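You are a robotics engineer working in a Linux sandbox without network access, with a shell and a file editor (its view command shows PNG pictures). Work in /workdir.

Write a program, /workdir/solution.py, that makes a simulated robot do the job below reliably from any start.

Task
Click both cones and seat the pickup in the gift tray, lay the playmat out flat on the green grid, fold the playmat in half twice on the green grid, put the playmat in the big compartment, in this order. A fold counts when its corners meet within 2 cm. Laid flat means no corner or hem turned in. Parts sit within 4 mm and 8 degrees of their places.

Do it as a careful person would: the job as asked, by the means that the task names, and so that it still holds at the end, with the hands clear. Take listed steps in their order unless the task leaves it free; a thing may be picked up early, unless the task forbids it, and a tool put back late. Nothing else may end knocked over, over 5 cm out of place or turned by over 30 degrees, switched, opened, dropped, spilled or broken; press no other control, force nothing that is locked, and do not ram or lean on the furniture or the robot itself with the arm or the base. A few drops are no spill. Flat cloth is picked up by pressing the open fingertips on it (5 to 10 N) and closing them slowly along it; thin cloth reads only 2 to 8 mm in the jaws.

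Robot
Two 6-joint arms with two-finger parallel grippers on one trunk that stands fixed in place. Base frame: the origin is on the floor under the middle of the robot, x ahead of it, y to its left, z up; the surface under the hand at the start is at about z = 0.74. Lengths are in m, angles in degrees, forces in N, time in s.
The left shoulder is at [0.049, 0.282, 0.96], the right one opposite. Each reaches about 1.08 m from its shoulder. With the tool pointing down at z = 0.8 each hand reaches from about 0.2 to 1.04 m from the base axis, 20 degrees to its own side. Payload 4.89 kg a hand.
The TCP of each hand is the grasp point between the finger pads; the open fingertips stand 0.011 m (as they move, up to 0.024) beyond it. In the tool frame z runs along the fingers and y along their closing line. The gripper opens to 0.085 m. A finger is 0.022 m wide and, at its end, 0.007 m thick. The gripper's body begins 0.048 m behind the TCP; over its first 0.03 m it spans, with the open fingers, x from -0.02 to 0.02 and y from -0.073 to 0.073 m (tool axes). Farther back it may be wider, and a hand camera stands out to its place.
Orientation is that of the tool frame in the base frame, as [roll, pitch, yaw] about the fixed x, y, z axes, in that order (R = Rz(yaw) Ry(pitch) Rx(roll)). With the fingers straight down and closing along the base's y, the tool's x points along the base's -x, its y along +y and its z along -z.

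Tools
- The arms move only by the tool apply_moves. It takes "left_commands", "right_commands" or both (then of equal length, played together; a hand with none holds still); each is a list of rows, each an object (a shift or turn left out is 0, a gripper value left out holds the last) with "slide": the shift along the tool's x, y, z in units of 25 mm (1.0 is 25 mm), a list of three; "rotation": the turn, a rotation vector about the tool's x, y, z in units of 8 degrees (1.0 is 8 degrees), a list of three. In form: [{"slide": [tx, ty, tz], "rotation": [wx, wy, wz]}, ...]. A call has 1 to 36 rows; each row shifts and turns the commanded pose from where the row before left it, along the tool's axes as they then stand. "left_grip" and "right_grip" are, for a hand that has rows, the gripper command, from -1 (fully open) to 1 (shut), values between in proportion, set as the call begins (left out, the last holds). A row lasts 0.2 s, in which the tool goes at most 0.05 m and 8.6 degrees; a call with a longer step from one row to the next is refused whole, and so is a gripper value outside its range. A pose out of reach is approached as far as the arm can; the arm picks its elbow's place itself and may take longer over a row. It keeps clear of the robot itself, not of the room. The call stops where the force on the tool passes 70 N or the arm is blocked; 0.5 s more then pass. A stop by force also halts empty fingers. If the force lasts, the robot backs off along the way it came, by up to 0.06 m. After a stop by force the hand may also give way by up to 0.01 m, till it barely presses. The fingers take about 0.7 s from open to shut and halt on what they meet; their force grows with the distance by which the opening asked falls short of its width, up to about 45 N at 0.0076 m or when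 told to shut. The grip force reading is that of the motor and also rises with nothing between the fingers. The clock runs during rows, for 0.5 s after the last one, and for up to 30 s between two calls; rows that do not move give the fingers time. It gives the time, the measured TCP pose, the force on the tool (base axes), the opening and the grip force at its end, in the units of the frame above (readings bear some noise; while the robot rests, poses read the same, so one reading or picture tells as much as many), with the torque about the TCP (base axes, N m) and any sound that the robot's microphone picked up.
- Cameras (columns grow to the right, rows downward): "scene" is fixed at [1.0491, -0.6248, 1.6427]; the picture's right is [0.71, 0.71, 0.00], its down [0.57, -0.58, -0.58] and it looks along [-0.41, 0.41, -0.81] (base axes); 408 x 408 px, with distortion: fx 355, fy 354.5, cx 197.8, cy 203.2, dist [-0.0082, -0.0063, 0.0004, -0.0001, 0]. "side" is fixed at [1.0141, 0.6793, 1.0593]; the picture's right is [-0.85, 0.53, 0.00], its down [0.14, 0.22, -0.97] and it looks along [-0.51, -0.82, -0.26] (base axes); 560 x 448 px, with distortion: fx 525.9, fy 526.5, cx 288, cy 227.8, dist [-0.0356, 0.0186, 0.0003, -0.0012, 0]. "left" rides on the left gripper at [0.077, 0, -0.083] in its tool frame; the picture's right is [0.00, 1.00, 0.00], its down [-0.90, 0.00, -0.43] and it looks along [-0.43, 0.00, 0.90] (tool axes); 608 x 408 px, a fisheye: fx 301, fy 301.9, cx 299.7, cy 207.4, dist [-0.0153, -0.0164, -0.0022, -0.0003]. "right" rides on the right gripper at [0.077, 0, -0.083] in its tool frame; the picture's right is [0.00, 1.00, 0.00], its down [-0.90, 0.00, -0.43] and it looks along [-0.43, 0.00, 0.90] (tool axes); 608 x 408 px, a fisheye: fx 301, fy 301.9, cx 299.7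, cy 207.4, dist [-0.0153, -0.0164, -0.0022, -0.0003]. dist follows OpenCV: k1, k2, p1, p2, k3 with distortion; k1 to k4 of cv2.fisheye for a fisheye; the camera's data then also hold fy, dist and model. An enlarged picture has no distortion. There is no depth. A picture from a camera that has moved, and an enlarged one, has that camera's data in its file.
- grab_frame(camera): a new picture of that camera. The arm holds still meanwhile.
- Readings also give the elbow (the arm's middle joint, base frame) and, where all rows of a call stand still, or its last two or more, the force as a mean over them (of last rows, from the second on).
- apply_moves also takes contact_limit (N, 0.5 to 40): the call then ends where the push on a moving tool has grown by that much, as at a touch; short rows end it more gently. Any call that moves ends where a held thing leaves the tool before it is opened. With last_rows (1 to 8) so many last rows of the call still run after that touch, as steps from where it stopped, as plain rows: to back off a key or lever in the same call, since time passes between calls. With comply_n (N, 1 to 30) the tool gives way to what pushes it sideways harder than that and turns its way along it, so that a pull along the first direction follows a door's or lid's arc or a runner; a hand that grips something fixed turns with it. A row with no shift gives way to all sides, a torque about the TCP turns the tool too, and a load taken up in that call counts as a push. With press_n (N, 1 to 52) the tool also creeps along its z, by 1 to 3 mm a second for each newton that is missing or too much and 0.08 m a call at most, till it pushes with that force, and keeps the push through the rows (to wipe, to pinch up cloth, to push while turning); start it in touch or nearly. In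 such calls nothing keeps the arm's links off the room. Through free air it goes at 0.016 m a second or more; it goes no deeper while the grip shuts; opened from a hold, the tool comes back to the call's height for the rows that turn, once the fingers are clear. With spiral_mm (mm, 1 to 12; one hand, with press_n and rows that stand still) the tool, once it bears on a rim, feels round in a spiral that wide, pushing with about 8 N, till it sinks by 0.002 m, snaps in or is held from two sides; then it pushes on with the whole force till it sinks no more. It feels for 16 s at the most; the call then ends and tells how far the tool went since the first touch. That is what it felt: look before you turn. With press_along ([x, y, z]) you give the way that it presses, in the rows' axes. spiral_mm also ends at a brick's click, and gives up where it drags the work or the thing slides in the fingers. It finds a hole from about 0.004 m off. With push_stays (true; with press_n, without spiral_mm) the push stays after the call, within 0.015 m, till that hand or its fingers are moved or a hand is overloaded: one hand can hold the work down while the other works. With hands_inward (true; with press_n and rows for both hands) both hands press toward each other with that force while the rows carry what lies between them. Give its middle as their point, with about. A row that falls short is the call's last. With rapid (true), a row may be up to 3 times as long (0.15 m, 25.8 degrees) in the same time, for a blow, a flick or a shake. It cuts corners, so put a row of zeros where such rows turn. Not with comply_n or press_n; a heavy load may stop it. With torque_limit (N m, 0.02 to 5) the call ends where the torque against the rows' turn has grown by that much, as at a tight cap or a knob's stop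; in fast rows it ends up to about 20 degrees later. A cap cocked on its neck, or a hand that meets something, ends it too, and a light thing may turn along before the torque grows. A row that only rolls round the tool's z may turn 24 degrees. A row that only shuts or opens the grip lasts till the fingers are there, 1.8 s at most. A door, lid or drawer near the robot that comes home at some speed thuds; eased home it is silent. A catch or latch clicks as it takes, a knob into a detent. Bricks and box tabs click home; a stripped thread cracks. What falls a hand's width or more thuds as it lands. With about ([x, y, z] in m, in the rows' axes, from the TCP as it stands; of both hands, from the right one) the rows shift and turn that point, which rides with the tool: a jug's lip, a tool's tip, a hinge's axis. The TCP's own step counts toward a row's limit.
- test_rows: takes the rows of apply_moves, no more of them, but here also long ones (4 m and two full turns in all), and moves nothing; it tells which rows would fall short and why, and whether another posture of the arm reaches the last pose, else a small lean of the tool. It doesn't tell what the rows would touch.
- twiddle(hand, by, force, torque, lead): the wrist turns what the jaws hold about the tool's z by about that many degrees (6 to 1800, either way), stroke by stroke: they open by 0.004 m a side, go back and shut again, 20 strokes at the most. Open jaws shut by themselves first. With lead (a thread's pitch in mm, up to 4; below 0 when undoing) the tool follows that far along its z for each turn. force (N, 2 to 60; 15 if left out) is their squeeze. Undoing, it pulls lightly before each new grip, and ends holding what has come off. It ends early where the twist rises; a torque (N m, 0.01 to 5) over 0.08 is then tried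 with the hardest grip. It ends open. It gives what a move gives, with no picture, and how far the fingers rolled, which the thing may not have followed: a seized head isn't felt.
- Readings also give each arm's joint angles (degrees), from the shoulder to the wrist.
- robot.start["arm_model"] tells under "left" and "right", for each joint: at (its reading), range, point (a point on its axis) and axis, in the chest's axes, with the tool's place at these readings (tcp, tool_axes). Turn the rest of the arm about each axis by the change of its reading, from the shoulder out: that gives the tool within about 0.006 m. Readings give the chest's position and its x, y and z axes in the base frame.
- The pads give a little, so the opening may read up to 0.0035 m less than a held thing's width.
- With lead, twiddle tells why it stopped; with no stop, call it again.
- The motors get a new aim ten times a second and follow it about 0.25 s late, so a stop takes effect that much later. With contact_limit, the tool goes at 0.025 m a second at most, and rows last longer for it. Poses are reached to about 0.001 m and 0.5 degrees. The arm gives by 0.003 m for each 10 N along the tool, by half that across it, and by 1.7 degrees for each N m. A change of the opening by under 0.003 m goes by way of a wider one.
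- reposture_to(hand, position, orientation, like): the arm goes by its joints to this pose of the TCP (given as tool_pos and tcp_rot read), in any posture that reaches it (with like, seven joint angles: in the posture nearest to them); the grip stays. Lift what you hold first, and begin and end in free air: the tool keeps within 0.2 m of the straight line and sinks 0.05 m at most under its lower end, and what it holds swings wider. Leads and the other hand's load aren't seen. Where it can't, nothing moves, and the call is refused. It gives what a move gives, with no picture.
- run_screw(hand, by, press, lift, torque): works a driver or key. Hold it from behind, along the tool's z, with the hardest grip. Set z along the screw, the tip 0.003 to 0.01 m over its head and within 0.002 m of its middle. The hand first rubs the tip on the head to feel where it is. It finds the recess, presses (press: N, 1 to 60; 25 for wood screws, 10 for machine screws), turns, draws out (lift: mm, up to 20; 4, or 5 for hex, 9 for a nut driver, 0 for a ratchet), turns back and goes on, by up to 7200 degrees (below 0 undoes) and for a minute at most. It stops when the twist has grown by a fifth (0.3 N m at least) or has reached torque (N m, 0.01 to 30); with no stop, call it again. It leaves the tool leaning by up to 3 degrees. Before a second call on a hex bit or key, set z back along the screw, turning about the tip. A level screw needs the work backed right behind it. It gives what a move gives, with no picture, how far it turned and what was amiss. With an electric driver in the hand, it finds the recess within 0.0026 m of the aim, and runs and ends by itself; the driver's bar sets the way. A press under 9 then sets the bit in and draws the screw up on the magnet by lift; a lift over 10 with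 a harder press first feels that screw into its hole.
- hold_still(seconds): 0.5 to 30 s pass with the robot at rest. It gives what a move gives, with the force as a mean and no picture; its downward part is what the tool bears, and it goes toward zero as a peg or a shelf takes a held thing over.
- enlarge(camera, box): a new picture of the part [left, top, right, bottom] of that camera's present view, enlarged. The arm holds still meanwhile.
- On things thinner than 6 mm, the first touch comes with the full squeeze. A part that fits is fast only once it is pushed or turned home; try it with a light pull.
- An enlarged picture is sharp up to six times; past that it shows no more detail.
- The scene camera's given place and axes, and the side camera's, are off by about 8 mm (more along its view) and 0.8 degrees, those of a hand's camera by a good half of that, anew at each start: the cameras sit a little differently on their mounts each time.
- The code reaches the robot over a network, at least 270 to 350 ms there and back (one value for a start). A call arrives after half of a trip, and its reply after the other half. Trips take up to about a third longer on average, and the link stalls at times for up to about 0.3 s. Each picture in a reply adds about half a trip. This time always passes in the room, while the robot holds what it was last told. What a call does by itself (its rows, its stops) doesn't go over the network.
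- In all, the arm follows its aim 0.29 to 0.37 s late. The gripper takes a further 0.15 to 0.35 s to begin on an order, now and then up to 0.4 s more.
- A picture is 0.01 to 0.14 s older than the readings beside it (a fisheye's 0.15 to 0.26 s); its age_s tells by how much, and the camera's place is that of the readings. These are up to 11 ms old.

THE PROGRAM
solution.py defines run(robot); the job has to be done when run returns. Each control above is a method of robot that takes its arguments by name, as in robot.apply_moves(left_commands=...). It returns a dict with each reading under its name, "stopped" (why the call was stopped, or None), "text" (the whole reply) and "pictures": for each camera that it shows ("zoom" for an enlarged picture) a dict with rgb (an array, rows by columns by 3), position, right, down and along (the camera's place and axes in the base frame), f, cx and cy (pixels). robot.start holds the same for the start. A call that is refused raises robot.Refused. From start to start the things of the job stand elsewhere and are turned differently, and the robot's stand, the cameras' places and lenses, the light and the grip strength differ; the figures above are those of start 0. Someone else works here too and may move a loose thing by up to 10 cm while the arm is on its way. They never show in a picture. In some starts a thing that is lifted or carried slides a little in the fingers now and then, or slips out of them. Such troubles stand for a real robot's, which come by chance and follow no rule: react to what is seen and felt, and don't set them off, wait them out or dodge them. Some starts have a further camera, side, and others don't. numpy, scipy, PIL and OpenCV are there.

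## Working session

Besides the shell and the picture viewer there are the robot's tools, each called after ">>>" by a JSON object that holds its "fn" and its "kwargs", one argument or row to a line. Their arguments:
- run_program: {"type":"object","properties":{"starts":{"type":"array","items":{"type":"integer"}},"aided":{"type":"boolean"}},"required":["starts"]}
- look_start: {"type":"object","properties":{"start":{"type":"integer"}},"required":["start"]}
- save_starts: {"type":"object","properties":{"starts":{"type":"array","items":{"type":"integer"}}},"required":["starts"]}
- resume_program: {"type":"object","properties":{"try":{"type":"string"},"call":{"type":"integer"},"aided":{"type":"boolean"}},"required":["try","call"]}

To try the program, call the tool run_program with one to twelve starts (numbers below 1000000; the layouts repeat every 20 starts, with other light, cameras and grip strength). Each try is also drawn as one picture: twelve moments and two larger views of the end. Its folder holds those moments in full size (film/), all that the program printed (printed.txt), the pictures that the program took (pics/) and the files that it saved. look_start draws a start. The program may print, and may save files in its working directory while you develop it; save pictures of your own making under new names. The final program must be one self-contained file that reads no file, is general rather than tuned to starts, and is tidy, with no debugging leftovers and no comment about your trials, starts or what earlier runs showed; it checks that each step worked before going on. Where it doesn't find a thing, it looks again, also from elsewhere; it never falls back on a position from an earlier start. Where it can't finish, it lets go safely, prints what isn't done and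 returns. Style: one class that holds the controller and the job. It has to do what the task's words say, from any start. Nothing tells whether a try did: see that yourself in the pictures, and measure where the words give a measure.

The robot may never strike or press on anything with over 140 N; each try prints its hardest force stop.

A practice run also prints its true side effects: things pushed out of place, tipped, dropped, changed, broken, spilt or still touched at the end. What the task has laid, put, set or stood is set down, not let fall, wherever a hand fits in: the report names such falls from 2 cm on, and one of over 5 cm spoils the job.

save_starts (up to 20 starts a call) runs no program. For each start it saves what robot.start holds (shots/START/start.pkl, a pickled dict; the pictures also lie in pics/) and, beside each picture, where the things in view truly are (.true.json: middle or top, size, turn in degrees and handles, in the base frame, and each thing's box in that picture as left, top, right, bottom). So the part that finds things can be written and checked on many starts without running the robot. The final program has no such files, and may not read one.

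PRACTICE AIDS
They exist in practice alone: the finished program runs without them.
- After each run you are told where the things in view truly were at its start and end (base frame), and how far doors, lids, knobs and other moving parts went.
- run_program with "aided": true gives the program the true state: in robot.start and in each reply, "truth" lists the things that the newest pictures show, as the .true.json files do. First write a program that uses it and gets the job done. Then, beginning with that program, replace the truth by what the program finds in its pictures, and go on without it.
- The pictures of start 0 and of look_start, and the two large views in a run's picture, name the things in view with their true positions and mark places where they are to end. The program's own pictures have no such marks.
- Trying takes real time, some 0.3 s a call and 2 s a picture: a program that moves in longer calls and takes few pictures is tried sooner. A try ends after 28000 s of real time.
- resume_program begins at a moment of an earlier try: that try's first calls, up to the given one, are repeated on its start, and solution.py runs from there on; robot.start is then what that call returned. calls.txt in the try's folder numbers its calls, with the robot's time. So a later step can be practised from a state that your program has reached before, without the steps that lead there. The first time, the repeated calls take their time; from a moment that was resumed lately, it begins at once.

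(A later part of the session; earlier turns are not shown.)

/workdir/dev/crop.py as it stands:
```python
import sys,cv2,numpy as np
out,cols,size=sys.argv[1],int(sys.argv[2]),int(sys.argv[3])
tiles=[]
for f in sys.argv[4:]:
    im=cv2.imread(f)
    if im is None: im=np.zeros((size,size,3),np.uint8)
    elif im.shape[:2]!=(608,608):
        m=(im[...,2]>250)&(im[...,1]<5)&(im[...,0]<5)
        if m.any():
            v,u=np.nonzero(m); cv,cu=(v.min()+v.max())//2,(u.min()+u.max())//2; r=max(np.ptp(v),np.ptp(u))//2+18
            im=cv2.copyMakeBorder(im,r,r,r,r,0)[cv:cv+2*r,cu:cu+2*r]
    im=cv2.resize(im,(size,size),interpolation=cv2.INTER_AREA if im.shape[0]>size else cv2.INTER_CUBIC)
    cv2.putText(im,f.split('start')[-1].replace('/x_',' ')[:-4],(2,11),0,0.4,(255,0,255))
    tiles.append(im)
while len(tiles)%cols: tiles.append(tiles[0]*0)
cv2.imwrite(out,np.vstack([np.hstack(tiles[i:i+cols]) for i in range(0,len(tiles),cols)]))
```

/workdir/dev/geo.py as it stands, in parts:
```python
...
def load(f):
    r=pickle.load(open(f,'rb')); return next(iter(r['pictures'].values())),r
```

View /tmp/a.png

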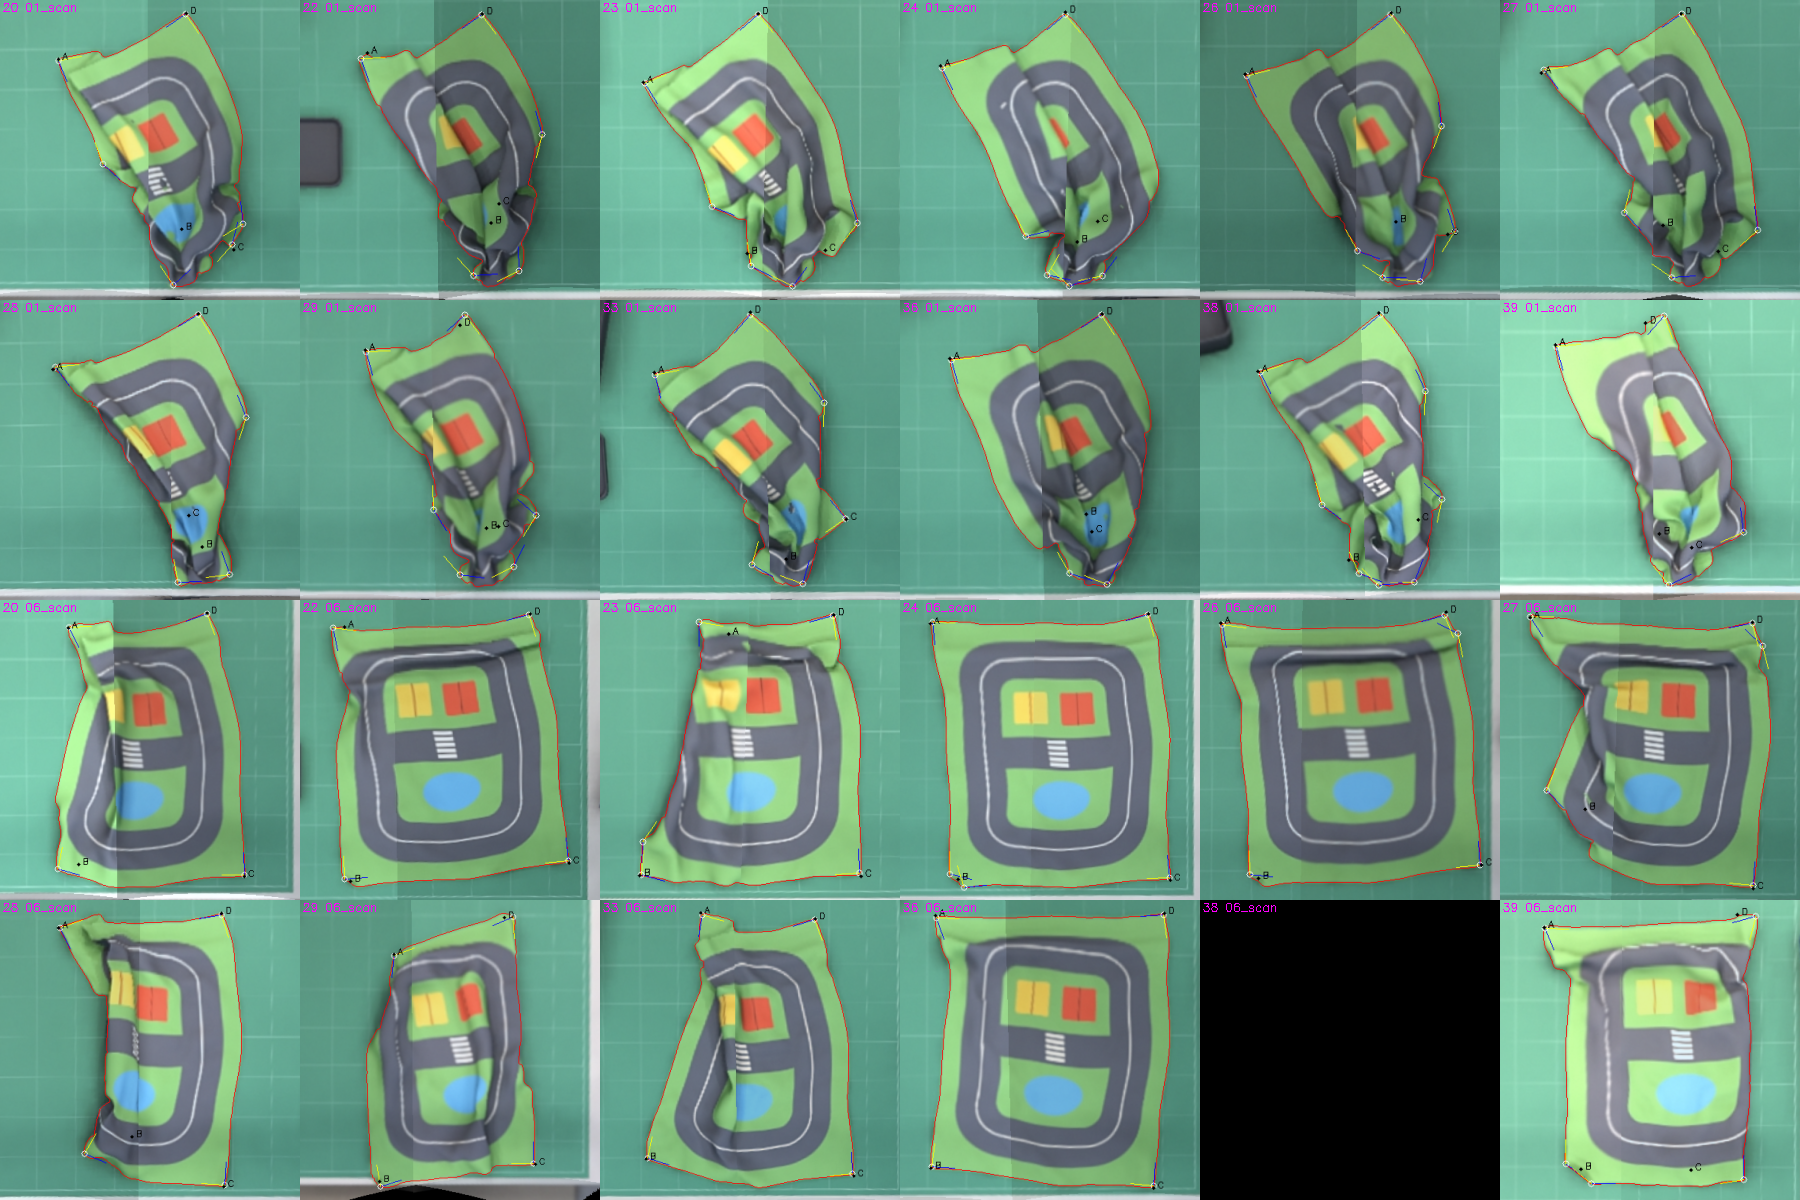

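```bash
cd /workdir; R=runs/039_start; f=""; for s in 24 36 23 29; do f="$f $(ls $R$s/x_*_scan.png | tail -1) $(ls $R$s/x_*_hang.png | head -1) $(ls $R$s/x_*_fold1.png) $(ls $R$s/x_*_hang.png | tail -1) $(ls $R$s/x_*_fold2.png) $(ls $R$s/x_*_carried.png)"; done; python3 dev/crop.py /tmp/a.png 6 320 $f; for s in 24 36 23 29 26 27; do echo == $s; grep -E "TRUE|pinched" $R$s/log.txt | tail -19 | cut -c1-190; done
```

```text
== 24
286.6 call 149 pic 48 scan TRUE [[734, 146, 7], [384, 119, 11], [391, -173, 2], [747, -143, 2]] 1.0
301.3 pinched left [0.5604, 0.1026, 0.7718, -87.7999, -0.0961, -0.1038] F [-0.1, 0.8, 0.5] w 0.002 gf 34.3 []
301.3 pinched right [0.5695, -0.1501, 0.7724, -88.0, 0.007, -0.1999] F [-0.8, -0.3, 0.3] w 0.0024 gf 32.3 []
307.3 call 157 pic 48 09_hang TRUE [[394, -131, 19], [412, -152, 24], [696, -155, 14], [687, -139, 16]] 0.07
312.5 call 159 pic 48 10_laid TRUE [[394, -111, 3], [418, -104, 14], [702, -115, 3], [691, -111, 1]] 0.51
316.9 call 162 pic 48 11_free TRUE [[394, -111, 2], [418, -104, 14], [702, -115, 2], [691, -111, 1]] 0.51
325.1 call 168 pic 50 fold1 TRUE [[394, -111, 2], [418, -104, 14], [702, -115, 2], [691, -111, 1]] 0.52
344.9 pinched left [0.5573, 0.0383, 0.7733, -93.0072, -8.1835, 0.5294] F [0.0, 0.7, -1.2] w 0.0014 gf 38.7 []
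344.9 pinched right [0.5492, -0.0997, 0.7742, 86.8136, 7.799, -0.2351] F [0.0, -0.5, 0.7] w 0.0035 gf 36.0 []
348.7 call 176 pic 50 13_hang TRUE [[694, -126, 25], [662, -118, 46], [703, -99, 25], [699, -94, 28]] 0.1
353.6 call 178 pic 50 14_laid TRUE [[636, -129, 9], [604, -118, 4], [642, -98, 18], [636, -96, 11]] 0.26
358.2 call 181 pic 50 15_free TRUE [[638, -129, 6], [604, -118, 3], [642, -100, 16], [636, -97, 5]] 0.28
367.5 call 187 pic 52 fold2 TRUE [[637, -129, 5], [603, -118, 2], [634, -106, 17], [635, -97, 4]] 0.29
390.6 pinched right [0.506, -0.0536, 0.7733, 90.0005, 0.2, 0.3] F [0.3, 0.2, -0.8] w 0.004 gf 38.6 []
394.4 call 196 pic 52 17_carried TRUE [[563, -133, 106], [535, -91, 118], [573, -121, 137], [571, -103, 114]] 0.11
404.3 call 199 pic 52 18_laid TRUE [[738, -570, 11], [685, -553, 5], [718, -575, 9], [721, -544, 7]] 0.23
408.3 call 202 pic 52 19_free TRUE [[739, -570, 11], [685, -553, 5], [719, -575, 9], [722, -544, 7]] 0.24
413.4 call 206 pic 52 20_stowed TRUE [[738, -571, 11], [685, -554, 5], [718, -577, 8], [721, -544, 7]] 0.24
418.4 call 208 pic 53 end TRUE [[738, -571, 11], [685, -554, 5], [718, -577, 8], [721, -544, 7]] 0.24
== 36
225.3 call 114 pic 37 scan TRUE [[806, 127, 1], [476, 133, 2], [450, -158, 2], [809, -172, 1]] 0.96
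246.2 pinched left [0.6392, 0.0934, 0.7723, 87.8001, 0.1038, 0.0961] F [-0.4, 0.7, 0.5] w 0.0026 gf 19.3 []
246.2 pinched right [0.63, -0.1553, 0.7728, 87.8003, -0.2075, -0.1922] F [-0.6, -0.6, 0.6] w 0.0024 gf 22.6 []
252.2 call 122 pic 37 07_hang TRUE [[763, -143, 1], [768, -142, 35], [482, -153, 13], [466, -159, 17]] 0.09
257.4 call 124 pic 37 08_laid TRUE [[763, -134, 1], [771, -96, 1], [480, -117, 1], [465, -116, 2]] 0.53
262.1 call 127 pic 37 09_free TRUE [[763, -133, 1], [771, -96, 1], [480, -117, 1], [466, -116, 2]] 0.54
270.9 call 133 pic 39 fold1 TRUE [[763, -133, 1], [771, -96, 1], [480, -117, 1], [466, -116, 2]] 0.54
291.4 pinched left [0.6118, 0.0311, 0.7744, -89.2931, -7.8982, -0.1968] F [0.4, -0.1, 0.0] w 0.0056 gf 2.0 []
291.4 pinched right [0.6141, -0.1044, 0.7745, 90.7782, 8.3033, -0.1851] F [-0.1, -0.4, 0.5] w 0.0025 gf 20.2 []
295.1 call 141 pic 39 11_hang TRUE [[739, -129, 58], [758, -7, 1], [685, -41, 1], [715, -86, 19]] 0.14
300.1 call 143 pic 39 12_laid TRUE [[655, -130, 1], [746, 21, 1], [685, -30, 8], [680, -87, 1]] 0.31
305.0 call 146 pic 39 13_free TRUE [[658, -129, 1], [746, 21, 1], [685, -30, 7], [680, -87, 1]] 0.33
314.8 call 152 pic 41 fold2 TRUE [[658, -129, 1], [746, 21, 1], [685, -31, 7], [680, -87, 1]] 0.34
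337.9 pinched right [0.5536, -0.0502, 0.7726, 90.1003, -0.0995, -0.3002] F [0.0, 0.1, 0.5] w 0.0052 gf 2.8 []
341.8 call 161 pic 41 15_carried TRUE [[611, -88, 119], [608, 17, 1], [617, 5, 1], [620, -61, 90]] 0.12
351.7 call 164 pic 41 16_laid TRUE [[727, -515, 6], [683, -344, 5], [633, -362, 5], [727, -464, 5]] 0.27
355.9 call 167 pic 41 17_free TRUE [[728, -517, 5], [683, -344, 5], [633, -362, 5], [730, -464, 5]] 0.28
361.4 call 171 pic 41 18_stowed TRUE [[724, -522, 5], [683, -344, 5], [633, -362, 5], [729, -464, 5]] 0.28
380.8 call 179 pic 42 end TRUE [[726, -311, 5], [685, -134, 5], [635, -151, 5], [731, -253, 5]] 0.28
== 23
336.2 call 171 pic 45 scan TRUE [[852, 141, 7], [544, 127, 6], [527, -169, 1], [876, -144, 4]] 0.92
356.6 pinched left [0.6989, 0.0954, 0.7719, -89.3, -0.1, -0.0012] F [1.2, 0.7, 0.1] w 0.0024 gf 23.4 []
356.6 pinched right [0.7023, -0.1504, 0.7723, -89.6, 0.3, 0.0021] F [-0.4, 0.5, 0.4] w 0.0023 gf 25.2 []
362.6 call 179 pic 45 17_hang TRUE [[503, -123, 1], [504, -163, 38], [794, -141, 12], [792, -134, 19]] 0.09
367.7 call 181 pic 45 18_laid TRUE [[503, -129, 1], [503, -95, 9], [798, -119, 2], [794, -109, 1]] 0.51
372.5 call 184 pic 45 19_free TRUE [[503, -129, 1], [503, -95, 8], [798, -119, 2], [794, -109, 1]] 0.51
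380.9 call 190 pic 47 fold1 TRUE [[503, -129, 1], [503, -95, 8], [797, -118, 2], [794, -109, 1]] 0.51
401.4 pinched left [0.6596, 0.0363, 0.7736, -92.9067, -7.6851, 0.4897] F [0.8, -0.6, -0.1] w 0.0021 gf 30.3 []
401.4 pinched right [0.653, -0.0953, 0.7733, 86.8, 7.7878, -0.4354] F [-0.5, 0.2, -0.6] w 0.0024 gf 29.6 []
405.0 call 198 pic 47 21_hang TRUE [[650, -24, 4], [759, -91, 21], [765, -96, 22], [788, 11, 1]] 0.15
410.1 call 200 pic 47 22_laid TRUE [[650, -34, 1], [735, -83, 1], [738, -98, 1], [786, 29, 1]] 0.31
414.5 call 203 pic 47 23_free TRUE [[651, -34, 1], [735, -83, 1], [738, -99, 1], [786, 29, 1]] 0.32
424.0 call 209 pic 49 fold2 TRUE [[651, -35, 1], [735, -83, 1], [736, -99, 1], [786, 29, 1]] 0.32
441.5 pinched right [0.6107, -0.0171, 0.7726, 90.0999, 0.1002, -0.0998] F [-0.3, 0.3, -0.4] w 0.0032 gf 26.6 []
445.3 call 218 pic 49 25_carried TRUE [[687, 8, 1], [659, -69, 117], [669, -91, 128], [736, 28, 1]] 0.14
454.9 call 221 pic 49 26_laid TRUE [[701, -336, 26], [723, -510, 5], [729, -549, 5], [792, -331, 39]] 0.26
459.0 call 224 pic 49 27_free TRUE [[701, -336, 25], [723, -511, 5], [727, -550, 5], [793, -331, 38]] 0.27
464.3 call 228 pic 49 28_stowed TRUE [[700, -336, 24], [722, -511, 5], [723, -551, 5], [791, -331, 39]] 0.27
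482.2 call 236 pic 50 end TRUE [[703, -217, 23], [722, -392, 5], [723, -433, 5], [793, -212, 38]] 0.27
== 29
267.2 call 128 pic 39 scan TRUE [[705, 57, 1], [359, 58, 13], [351, -225, 1], [676, -230, 2]] 0.94
282.9 pinched left [0.5307, 0.0398, 0.7719, 86.2997, -0.3927, 0.1256] F [0.4, 1.5, 0.0] w 0.0023 gf 20.0 []
282.9 pinched right [0.5133, -0.2097, 0.7729, 86.2002, -0.113, -0.1929] F [0.9, 0.0, 0.6] w 0.0024 gf 17.4 []
288.9 call 136 pic 39 12_hang TRUE [[666, -212, 29], [647, -174, 14], [366, -186, 2], [376, -192, 32]] 0.1
294.1 call 138 pic 39 13_laid TRUE [[667, -154, 6], [645, -137, 2], [369, -178, 6], [375, -151, 4]] 0.5
298.7 call 141 pic 39 14_free TRUE [[667, -155, 6], [645, -137, 2], [369, -178, 6], [375, -152, 4]] 0.5
307.5 call 147 pic 41 fold1 TRUE [[667, -154, 6], [645, -137, 2], [369, -178, 6], [375, -151, 4]] 0.5
328.9 pinched left [0.5125, -0.0098, 0.7739, -87.9068, -7.7984, -0.1856] F [0.4, 0.0, 2.3] w 0.0021 gf 19.3 []
328.9 pinched right [0.5181, -0.1429, 0.774, 92.193, 7.9979, 0.2069] F [0.1, -0.4, -0.2] w 0.0112 gf 19.6 []
332.6 call 155 pic 41 16_hang TRUE [[643, -158, 22], [649, -36, 1], [500, -19, 7], [625, -131, 32]] 0.19
337.9 call 157 pic 41 17_laid TRUE [[588, -162, 1], [647, -15, 1], [497, -19, 3], [572, -143, 1]] 0.32
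342.6 call 160 pic 41 18_free TRUE [[588, -163, 1], [647, -15, 1], [497, -19, 4], [572, -143, 1]] 0.34
352.4 call 166 pic 43 fold2 TRUE [[587, -162, 1], [644, -12, 1], [497, -18, 3], [570, -143, 1]] 0.33
375.6 pinched right [0.4595, -0.0949, 0.7728, 89.8, 0.2, -0.0007] F [-0.3, -0.7, 0.7] w 0.0027 gf 19.9 []
379.5 call 175 pic 43 20_carried TRUE [[574, -162, 158], [611, -26, 1], [473, -46, 9], [511, -134, 104]] 0.15
389.8 call 178 pic 43 21_laid TRUE [[703, -627, 15], [664, -361, 13], [521, -360, 37], [695, -567, 7]] 0.34
394.1 call 181 pic 43 22_free TRUE [[703, -627, 15], [664, -361, 13], [521, -360, 37], [696, -567, 6]] 0.35
399.6 call 185 pic 43 23_stowed TRUE [[703, -627, 15], [664, -361, 13], [521, -360, 36], [696, -567, 6]] 0.35
405.2 call 187 pic 44 end TRUE [[703, -627, 15], [664, -361, 13], [521, -360, 36], [696, -567, 6]] 0.35
== 26
306.6 call 160 pic 42 scan TRUE [[809, 78, 1], [480, 26, 13], [498, -258, 3], [818, -217, 1]] 0.95
326.1 pinched left [0.645, 0.0259, 0.7724, -87.7, 0.0, -0.0] F [0.2, -0.7, 0.7] w 0.0025 gf 28.7 []
326.1 pinched right [0.6546, -0.2239, 0.7724, -87.4, 0.4995, 0.0227] F [0.4, -0.2, 0.6] w 0.0027 gf 22.3 []
332.1 call 168 pic 42 17_hang TRUE [[438, -186, 17], [477, -201, 21], [761, -201, 30], [731, -189, 4]] 0.08
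337.2 call 170 pic 42 18_laid TRUE [[440, -159, 1], [480, -158, 13], [765, -149, 3], [733, -170, 1]] 0.52
341.4 call 173 pic 42 19_free TRUE [[440, -159, 1], [480, -158, 13], [765, -149, 3], [733, -170, 1]] 0.52
349.6 call 179 pic 44 fold1 TRUE [[440, -158, 1], [481, -157, 13], [766, -147, 3], [733, -170, 1]] 0.52
370.2 pinched left [0.6084, -0.0072, 0.7737, -92.9136, -7.7798, 0.595] F [-1.8, 1.0, 0.9] w 0.0037 gf 28.4 []
370.2 pinched right [0.6032, -0.1414, 0.774, 86.9, 7.9883, -0.4326] F [-0.6, 1.1, -1.1] w 0.0026 gf 22.6 []
373.7 call 187 pic 44 21_hang TRUE [[661, -113, 1], [719, -147, 47], [735, -135, 14], [681, -76, 1]] 0.1
378.9 call 189 pic 44 22_laid TRUE [[659, -116, 1], [655, -161, 1], [693, -134, 9], [678, -75, 1]] 0.27
384.1 call 192 pic 44 23_free TRUE [[659, -116, 1], [654, -162, 1], [694, -134, 8], [678, -75, 1]] 0.29
393.3 call 198 pic 46 fold2 TRUE [[659, -116, 1], [654, -162, 1], [691, -134, 9], [678, -75, 1]] 0.3
415.7 pinched right [0.5546, -0.0693, 0.774, 89.8003, -0.2007, -0.1993] F [-0.5, 0.1, 0.0] w 0.0018 gf 21.9 []
419.5 call 207 pic 46 25_carried TRUE [[667, -50, 1], [603, -131, 98], [654, -111, 116], [650, -22, 2]] 0.12
429.0 call 210 pic 46 26_laid TRUE [[620, -304, 1], [692, -522, 5], [720, -535, 6], [802, -330, 1]] 0.32
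433.0 call 213 pic 46 27_free TRUE [[619, -303, 2], [693, -524, 5], [722, -536, 6], [802, -330, 1]] 0.33
438.0 call 217 pic 46 28_stowed TRUE [[619, -303, 2], [693, -524, 5], [722, -536, 6], [802, -330, 1]] 0.33
456.9 call 225 pic 47 end TRUE [[626, -60, 1], [697, -278, 5], [727, -291, 6], [795, -105, 1]] 0.3
== 27
320.5 call 160 pic 50 scan TRUE [[811, -16, 8], [471, -27, 17], [459, -314, 1], [814, -301, 3]] 0.97
336.1 pinched left [0.639, -0.0497, 0.7727, 89.4997, -0.2991, 0.1026] F [0.6, -0.2, 0.3] w 0.0019 gf 41.9 []
336.1 pinched right [0.6386, -0.2997, 0.773, 89.7, 0.2, -0.001] F [-0.1, 0.2, -0.4] w 0.0023 gf 38.5 []
342.5 call 168 pic 50 13_hang TRUE [[776, -302, 28], [761, -283, 25], [479, -293, 15], [485, -299, 19]] 0.09
347.7 call 170 pic 50 14_laid TRUE [[771, -264, 9], [760, -262, 1], [468, -255, 5], [479, -264, 7]] 0.5
352.3 call 173 pic 50 15_free TRUE [[770, -264, 9], [760, -262, 1], [468, -255, 5], [480, -264, 6]] 0.51
360.9 call 179 pic 52 fold1 TRUE [[770, -264, 9], [759, -262, 1], [468, -255, 5], [479, -262, 6]] 0.51
377.2 pinched left [0.6141, -0.1063, 0.7732, -87.4862, -7.8837, -0.545] F [-0.2, 0.0, 0.7] w 0.002 gf 31.0 []
377.2 pinched right [0.6211, -0.2435, 0.7749, 93.0857, 8.1988, 0.2431] F [0.1, 0.9, -0.4] w 0.0025 gf 33.0 []
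380.8 call 187 pic 52 17_hang TRUE [[722, -275, 23], [702, -243, 8], [705, -238, 8], [710, -249, 45]] 0.1
385.9 call 189 pic 52 18_laid TRUE [[680, -279, 7], [704, -247, 1], [691, -236, 1], [634, -257, 1]] 0.29
391.4 call 192 pic 52 19_free TRUE [[679, -279, 6], [704, -247, 1], [691, -236, 1], [634, -257, 1]] 0.29
400.9 call 198 pic 54 fold2 TRUE [[677, -276, 6], [702, -244, 1], [691, -236, 1], [634, -257, 1]] 0.3
424.6 pinched right [0.5481, -0.195, 0.774, 90.2002, 0.1996, 0.1007] F [0.5, 0.7, -0.1] w 0.0029 gf 31.3 []
428.5 call 207 pic 54 21_carried TRUE [[679, -278, 153], [623, -289, 122], [610, -283, 121], [565, -210, 137]] 0.12
437.8 call 210 pic 54 22_laid TRUE [[718, -650, 41], [729, -618, 5], [716, -612, 5], [687, -567, 29]] 0.23
442.1 call 213 pic 54 23_free TRUE [[719, -650, 41], [728, -618, 5], [716, -612, 5], [687, -567, 29]] 0.25
447.6 call 217 pic 54 24_stowed TRUE [[713, -654, 41], [729, -616, 5], [717, -610, 5], [685, -567, 30]] 0.26
466.5 call 225 pic 55 end TRUE [[711, -464, 41], [728, -426, 5], [717, -420, 5], [685, -377, 30]] 0.26
```

View /tmp/a.png

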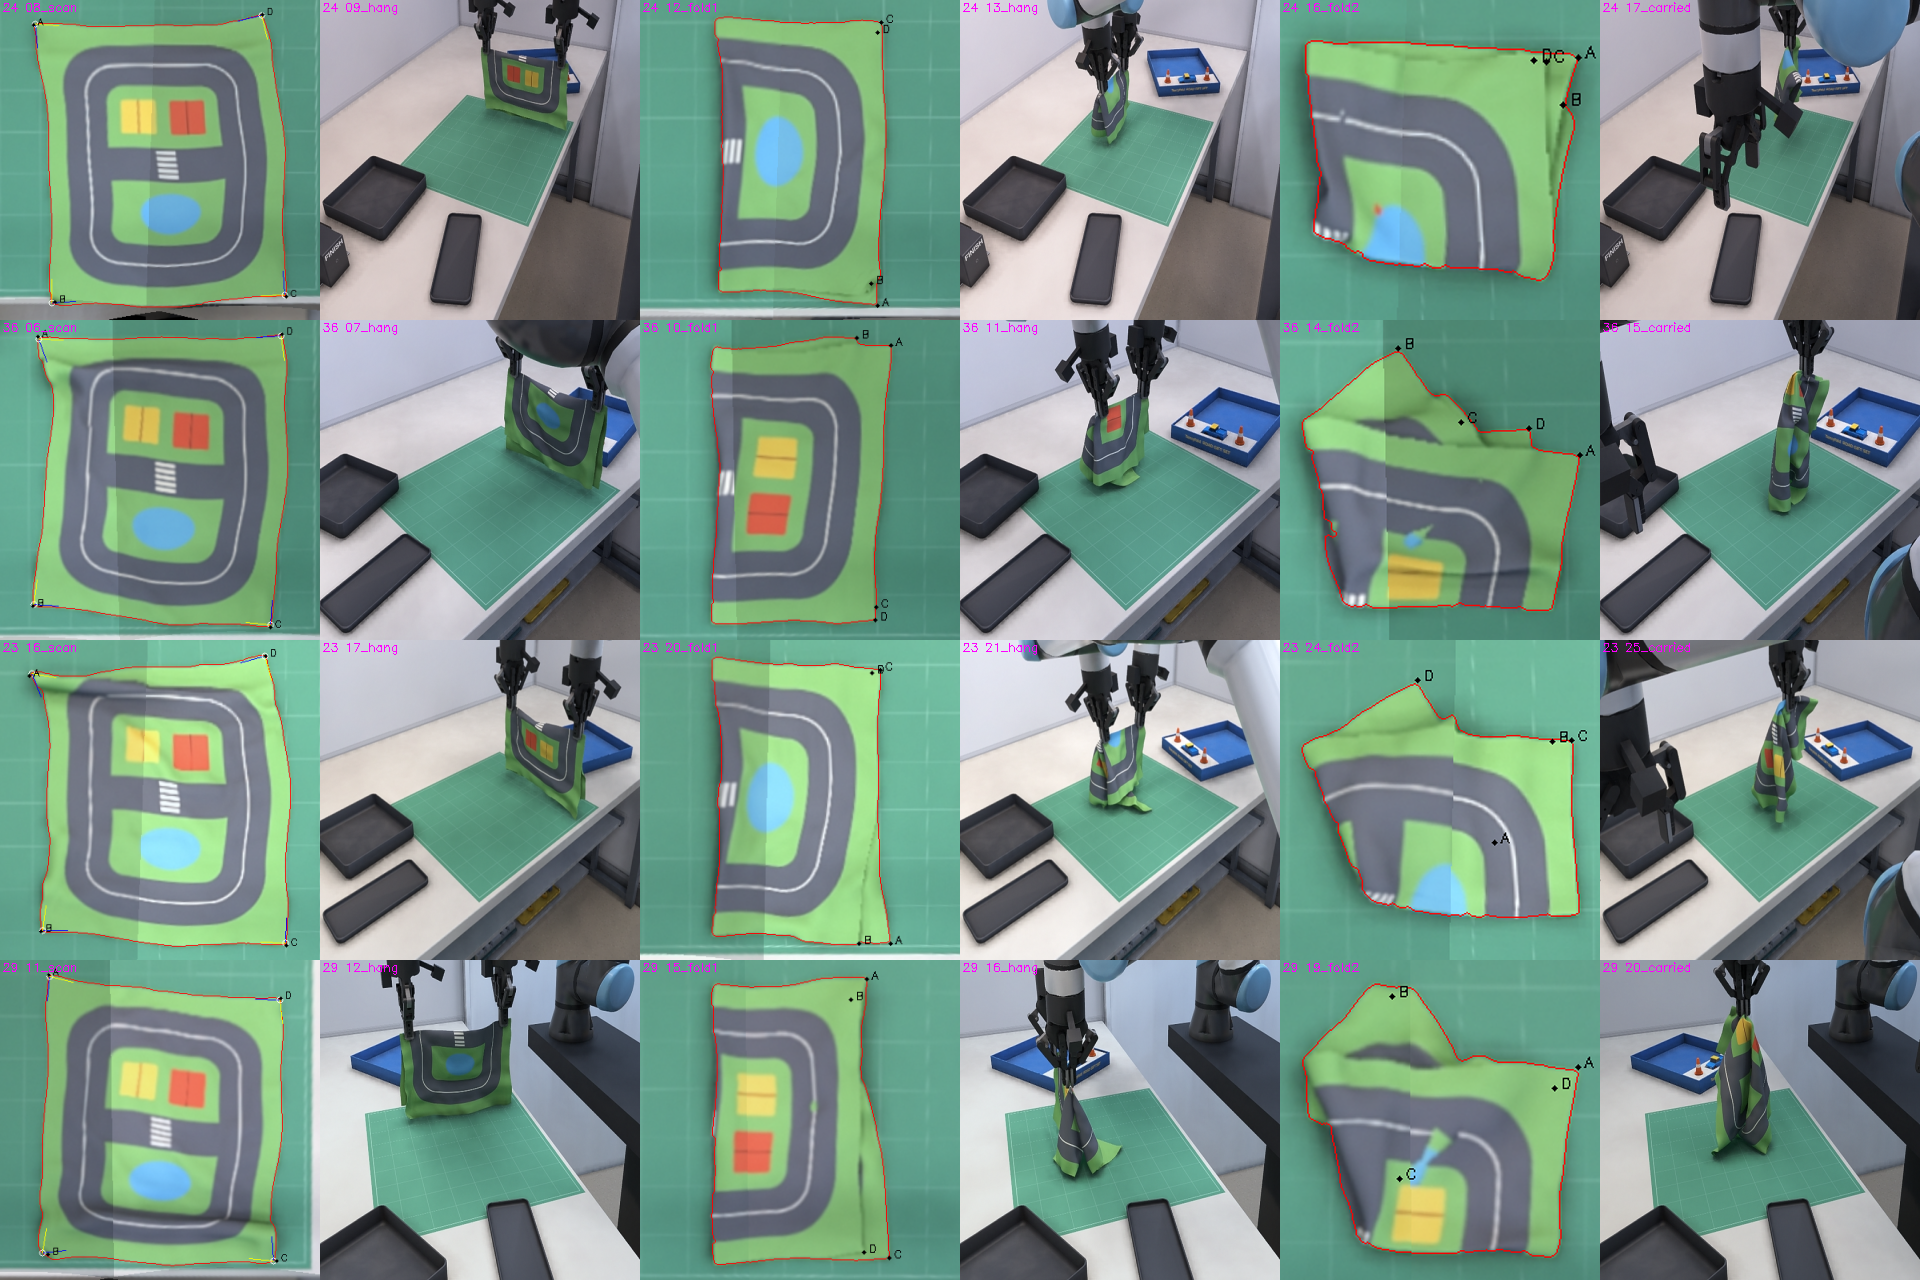

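```bash
cd /workdir; for s in 20 24 26 39 23; do echo == $s; grep -E "TRUE|pinched|fold plan" runs/038_start$s/log.txt | tail -22 | head -17 | cut -c1-170; done; ls runs | grep -E "^02[4-9]"; for r in 025 026; do grep -E "TRUE|shut|pressed" runs/${r}_start*/printed.txt | cut -c1-200; done; python3 - <<'E'
import json,glob
f=sorted(glob.glob('shots/0/pics/*.true.json'))
print(f)
for t in json.load(open(f[0])) if isinstance(json.load(open(f[0])),list) else json.load(open(f[0])).values():
    print(str(t)[:600])
E
```

```text
== 20
196.9 pinched left [0.6476, 0.029, 0.7728, -72.7, -11.5526, -3.5982] F [-0.1, -0.1, 0.0] w 0.0023 gf 24.3 []
196.9 pinched right [0.7137, -0.1276, 0.7731, -55.9105, 9.9932, 6.6442] F [-0.6, -0.3, -0.1] w 0.0024 gf 22.0 []
224.8 fold plan 179.99999999999997 (-0.01, 0, np.float64(0.6439443182552225))
241.4 pinched left [0.4273, -0.0155, 0.7714, 90.7997, -0.3014, 0.0958] F [1.2, -0.9, 0.1] w 0.0023 gf 29.0 []
241.4 pinched right [0.4313, -0.2555, 0.7732, 90.8998, 0.2015, -0.0968] F [-0.5, -1.1, 0.8] w 0.0025 gf 26.1 []
271.4 fold plan 180.0 (-0.01, 8, np.float64(90.3858567139917))
294.4 pinched left [0.5504, 0.0313, 0.7745, -180.214, 0.2286, 7.9992] F [-0.9, 0.8, 0.1] w 0.0025 gf 29.6 []
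294.4 pinched right [0.4245, 0.0318, 0.7745, -0.5072, -0.1719, -8.1988] F [0.4, -0.3, -0.2] w 0.004 gf 28.7 []
343.6 pinched right [0.4451, -0.1796, 0.7754, 90.7, 0.0012, -0.1] F [0.5, -0.3, -0.2] w 0.0048 gf 28.4 []
== 24
204.1 pinched left [0.6467, 0.1465, 0.7722, 3.5998, 0.0872, 0.2059] F [0.2, 0.0, -1.0] w 0.0023 gf 38.7 []
204.1 pinched right [0.7144, 0.0018, 0.7714, 39.1005, -0.3589, -0.034] F [-0.6, -0.1, 0.2] w 0.0023 gf 34.2 []
230.4 fold plan 179.99999999999994 (-0.01, 0, np.float64(0.9877270065516086))
250.4 pinched left [0.4274, 0.0964, 0.7724, 89.0, -0.0052, -0.3] F [1.0, -0.1, -0.4] w 0.0021 gf 32.3 []
250.4 pinched right [0.4233, -0.1434, 0.7724, 88.8002, -0.1042, -0.1979] F [0.1, -0.4, -0.3] w 0.0024 gf 34.3 []
278.9 fold plan 180.0 (-0.01, 16, np.float64(86.77224654520671))
295.0 pinched left [0.5534, 0.113, 0.7743, -176.6717, -1.1291, 16.0616] F [-1.7, 0.7, -0.2] w 0.0032 gf 31.8 []
295.0 pinched right [0.4328, 0.1069, 0.7749, 2.9141, 0.9107, -15.9744] F [1.5, 0.1, -0.5] w 0.005 gf 26.5 []
343.8 pinched right [0.4572, -0.0929, 0.7748, 98.6002, -0.1828, -0.1288] F [0.4, 0.7, -0.2] w 0.0044 gf 38.8 []
== 26
182.1 pinched left [0.7187, 0.0664, 0.7726, 17.7997, -0.0271, 0.4114] F [-0.7, 0.1, 0.9] w 0.0032 gf 12.1 []
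182.1 pinched right [0.5217, -0.0194, 0.7725, -14.6, -0.0, 0.0] F [-0.1, -0.1, -0.1] w 0.0031 gf 21.2 []
226.3 fold plan 180.0 (-0.01, 0, np.float64(86.21213209758116))
245.8 pinched left [0.4827, -0.2193, 0.771, -3.4998, 0.0876, -0.2057] F [0.9, 0.3, -0.6] w 0.0027 gf 24.5 []
245.8 pinched right [0.7162, -0.2356, 0.7712, -3.8003, 0.4057, 0.0733] F [0.3, 0.0, -0.3] w 0.0022 gf 28.9 []
275.9 fold plan -180.0 (-0.01, 8, np.float64(83.84372655206073))
297.9 pinched left [0.4618, -0.1495, 0.7751, -6.272, -0.479, -7.9956] F [1.2, 1.1, 0.0] w 0.0037 gf 29.1 []
297.9 pinched right [0.5974, -0.1651, 0.7753, 174.0724, 1.2112, 7.8168] F [0.3, 1.3, 4.9] w 0.0032 gf 28.3 []
345.4 pinched right [0.4795, -0.0213, 0.7753, 89.3, 0.0012, 0.1] F [0.0, -0.8, 0.0] w 0.0097 gf 28.6 []
== 39
245.9 pinched left [0.7647, 0.0072, 0.7711, 9.0992, -0.2488, -0.3437] F [0.4, -0.2, 0.4] w 0.0024 gf 20.6 []
245.9 pinched right [0.8014, -0.122, 0.7742, 47.5, -0.2027, -0.2212] F [0.7, 0.4, 0.9] w 0.0028 gf 17.3 []
290.3 fold plan 180.0 (-0.01, 0, np.float64(2.4454860203856015))
311.9 pinched left [0.5524, -0.0417, 0.7723, 87.6998, -0.1958, 0.1079] F [0.2, -0.3, -0.5] w 0.0023 gf 20.9 []
311.9 pinched right [0.5425, -0.2794, 0.7721, 87.5, 0.4995, -0.0218] F [0.4, 0.7, 0.4] w 0.0025 gf 20.9 []
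340.2 fold plan 180.00000000000003 (-0.01, 8, np.float64(90.58407467352242))
362.5 pinched left [0.6544, 0.0407, 0.7741, -180.6927, 0.0023, 8.4006] F [0.3, 0.9, -0.2] w 0.0023 gf 20.7 []
362.5 pinched right [0.5295, 0.0405, 0.7739, -0.8212, -0.4141, -8.0949] F [1.2, 0.9, 2.2] w 0.0058 gf 20.3 []
412.1 pinched right [0.5372, -0.1388, 0.7743, 89.5, 0.5, -0.0044] F [-0.3, -0.9, 0.0] w 0.0081 gf 16.7 []
== 23
205.0 pinched left [0.7477, 0.1267, 0.7739, -72.7679, -11.5649, -3.8964] F [0.1, 0.7, 0.0] w 0.0025 gf 29.9 []
205.0 pinched right [0.7934, 0.0072, 0.7737, 124.2216, 10.0598, 7.0803] F [-0.4, 1.3, 0.0] w 0.0039 gf 25.2 []
250.7 pinched left [0.8257, 0.0603, 0.7729, 16.8001, 0.1246, -0.0668] F [0.2, 0.4, -0.2] w 0.0036 gf 22.1 []
250.7 pinched right [0.548, 0.0578, 0.7719, -0.6, 0.3, -0.0031] F [0.2, -0.7, -0.2] w 0.0026 gf 23.2 []
299.1 pinched left [0.7792, 0.1361, 0.772, -81.1, 0.1976, 0.0309] F [-1.0, -1.2, 0.5] w 0.0028 gf 26.1 []
299.1 pinched right [0.7848, -0.1683, 0.7713, 87.8001, 0.1038, 0.0961] F [0.3, -0.5, 0.3] w 0.0026 gf 7.0 []
326.1 fold plan 180.00000000000003 (-0.01, 0, np.float64(85.86926495605488))
346.1 pinched left [0.5838, -0.1532, 0.7724, -4.3002, 0.2069, 0.0847] F [-0.9, 1.1, -0.6] w 0.0066 gf 19.9 []
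346.1 pinched right [0.8155, -0.1709, 0.772, -4.5, 0.1994, -0.0157] F [-1.3, 0.1, 0.4] w 0.0026 gf 30.0 []
376.8 fold plan 180.0 (-0.01, 8, np.float64(84.70626130727294))
394.4 pinched left [0.54, -0.0964, 0.774, -5.3, -0.7851, -8.4637] F [0.4, 0.4, 0.7] w 0.0056 gf 20.8 []
394.4 pinched right [0.6662, -0.1073, 0.7737, 174.7, 0.739, 7.9658] F [0.2, 0.5, 0.4] w 0.003 gf 29.9 []
441.5 pinched right [0.5199, -0.0222, 0.7737, 95.3002, -0.0811, -0.2084] F [0.7, 0.4, -0.2] w 0.008 gf 22.4 []
024_start0
025_start0
026_start0
027_start0
028_start0
029_start0
223.9 pinch pressed left [0.6088, 0.033, 0.7629, 89.7, -0.2, 0.001] F [-2.1, 1.4, 11.5] w 0.0458 gf 1.8 []
223.9 pinch pressed right [0.6081, -0.2218, 0.7632, 89.8002, -0.2003, -0.0993] F [-0.6, -2.2, 10.1] w 0.0456 gf 1.6 []
229.9 pinch shut left [0.6084, 0.0329, 0.7663, 89.6998, -0.099, 0.2005] F [-1.3, 0.1, 6.1] w 0.004 gf 16.3 []
229.9 pinch shut right [0.6077, -0.2212, 0.7714, 89.7997, 0.0986, -0.4003] F [0.3, 2.3, 7.2] w 0.003 gf 44.7 []
264.2 pressed left [0.729, -0.03, 0.7657, -44.8003, -0.2823, -0.1424] F [-5.4, 1.7, 25.0] w 0.0 gf 32.3 []
273.1 pinch pressed left [0.5879, -0.0358, 0.7631, -89.9003, 0.3002, -0.0995] F [0.7, 2.1, 10.3] w 0.0506 gf 1.9 []
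273.1 pinch pressed right [0.5909, -0.1748, 0.7626, 89.9999, -0.1, 0.1] F [-0.2, 1.0, 8.4] w 0.0506 gf 1.3 []
279.1 pinch shut left [0.5885, -0.0365, 0.7666, -90.0013, 0.5, -0.3] F [0.9, 0.1, 9.9] w 0.0042 gf 45.4 []
279.1 pinch shut right [0.5912, -0.174, 0.7658, 90.0, -0.2, 0.0] F [-0.3, 1.8, 8.8] w 0.0042 gf 7.2 []
['shots/0/pics/000_left.true.json', 'shots/0/pics/000_right.true.json', 'shots/0/pics/000_scene.true.json', 'shots/0/pics/000_side.true.json']
0.0
[{'name': 'gift tray', 'centre': [0.636, -0.456, 0.76], 'size': [0.24, 0.31, 0.041], 'yaw': -161.0, 'tilt': 0, 'foot_top_z': [0.74, 0.781], 'box': [-22, 70, 54, 256]}, {'name': 'mini pickup', 'centre': [0.458, 0.245, 0.753], 'size': [0.066, 0.032, 0.027], 'yaw': -110.0, 'tilt': 0, 'foot_top_z': [0.74, 0.767], 'box': [267, 1, 330, 40]}, {'name': 'traffic cone', 'centre': [0.635, -0.048, 0.76], 'size': [0.025, 0.025, 0.04], 'yaw': 138.0, 'tilt': 0, 'foot_top_z': [0.74, 0.78], 'box': [91, 157, 113, 176]}, {'name': 'traffic cone', 'centre': [0.498, 0.142, 0.76], 'size': [0.025, 0.025, 0.04], 'yaw'
```

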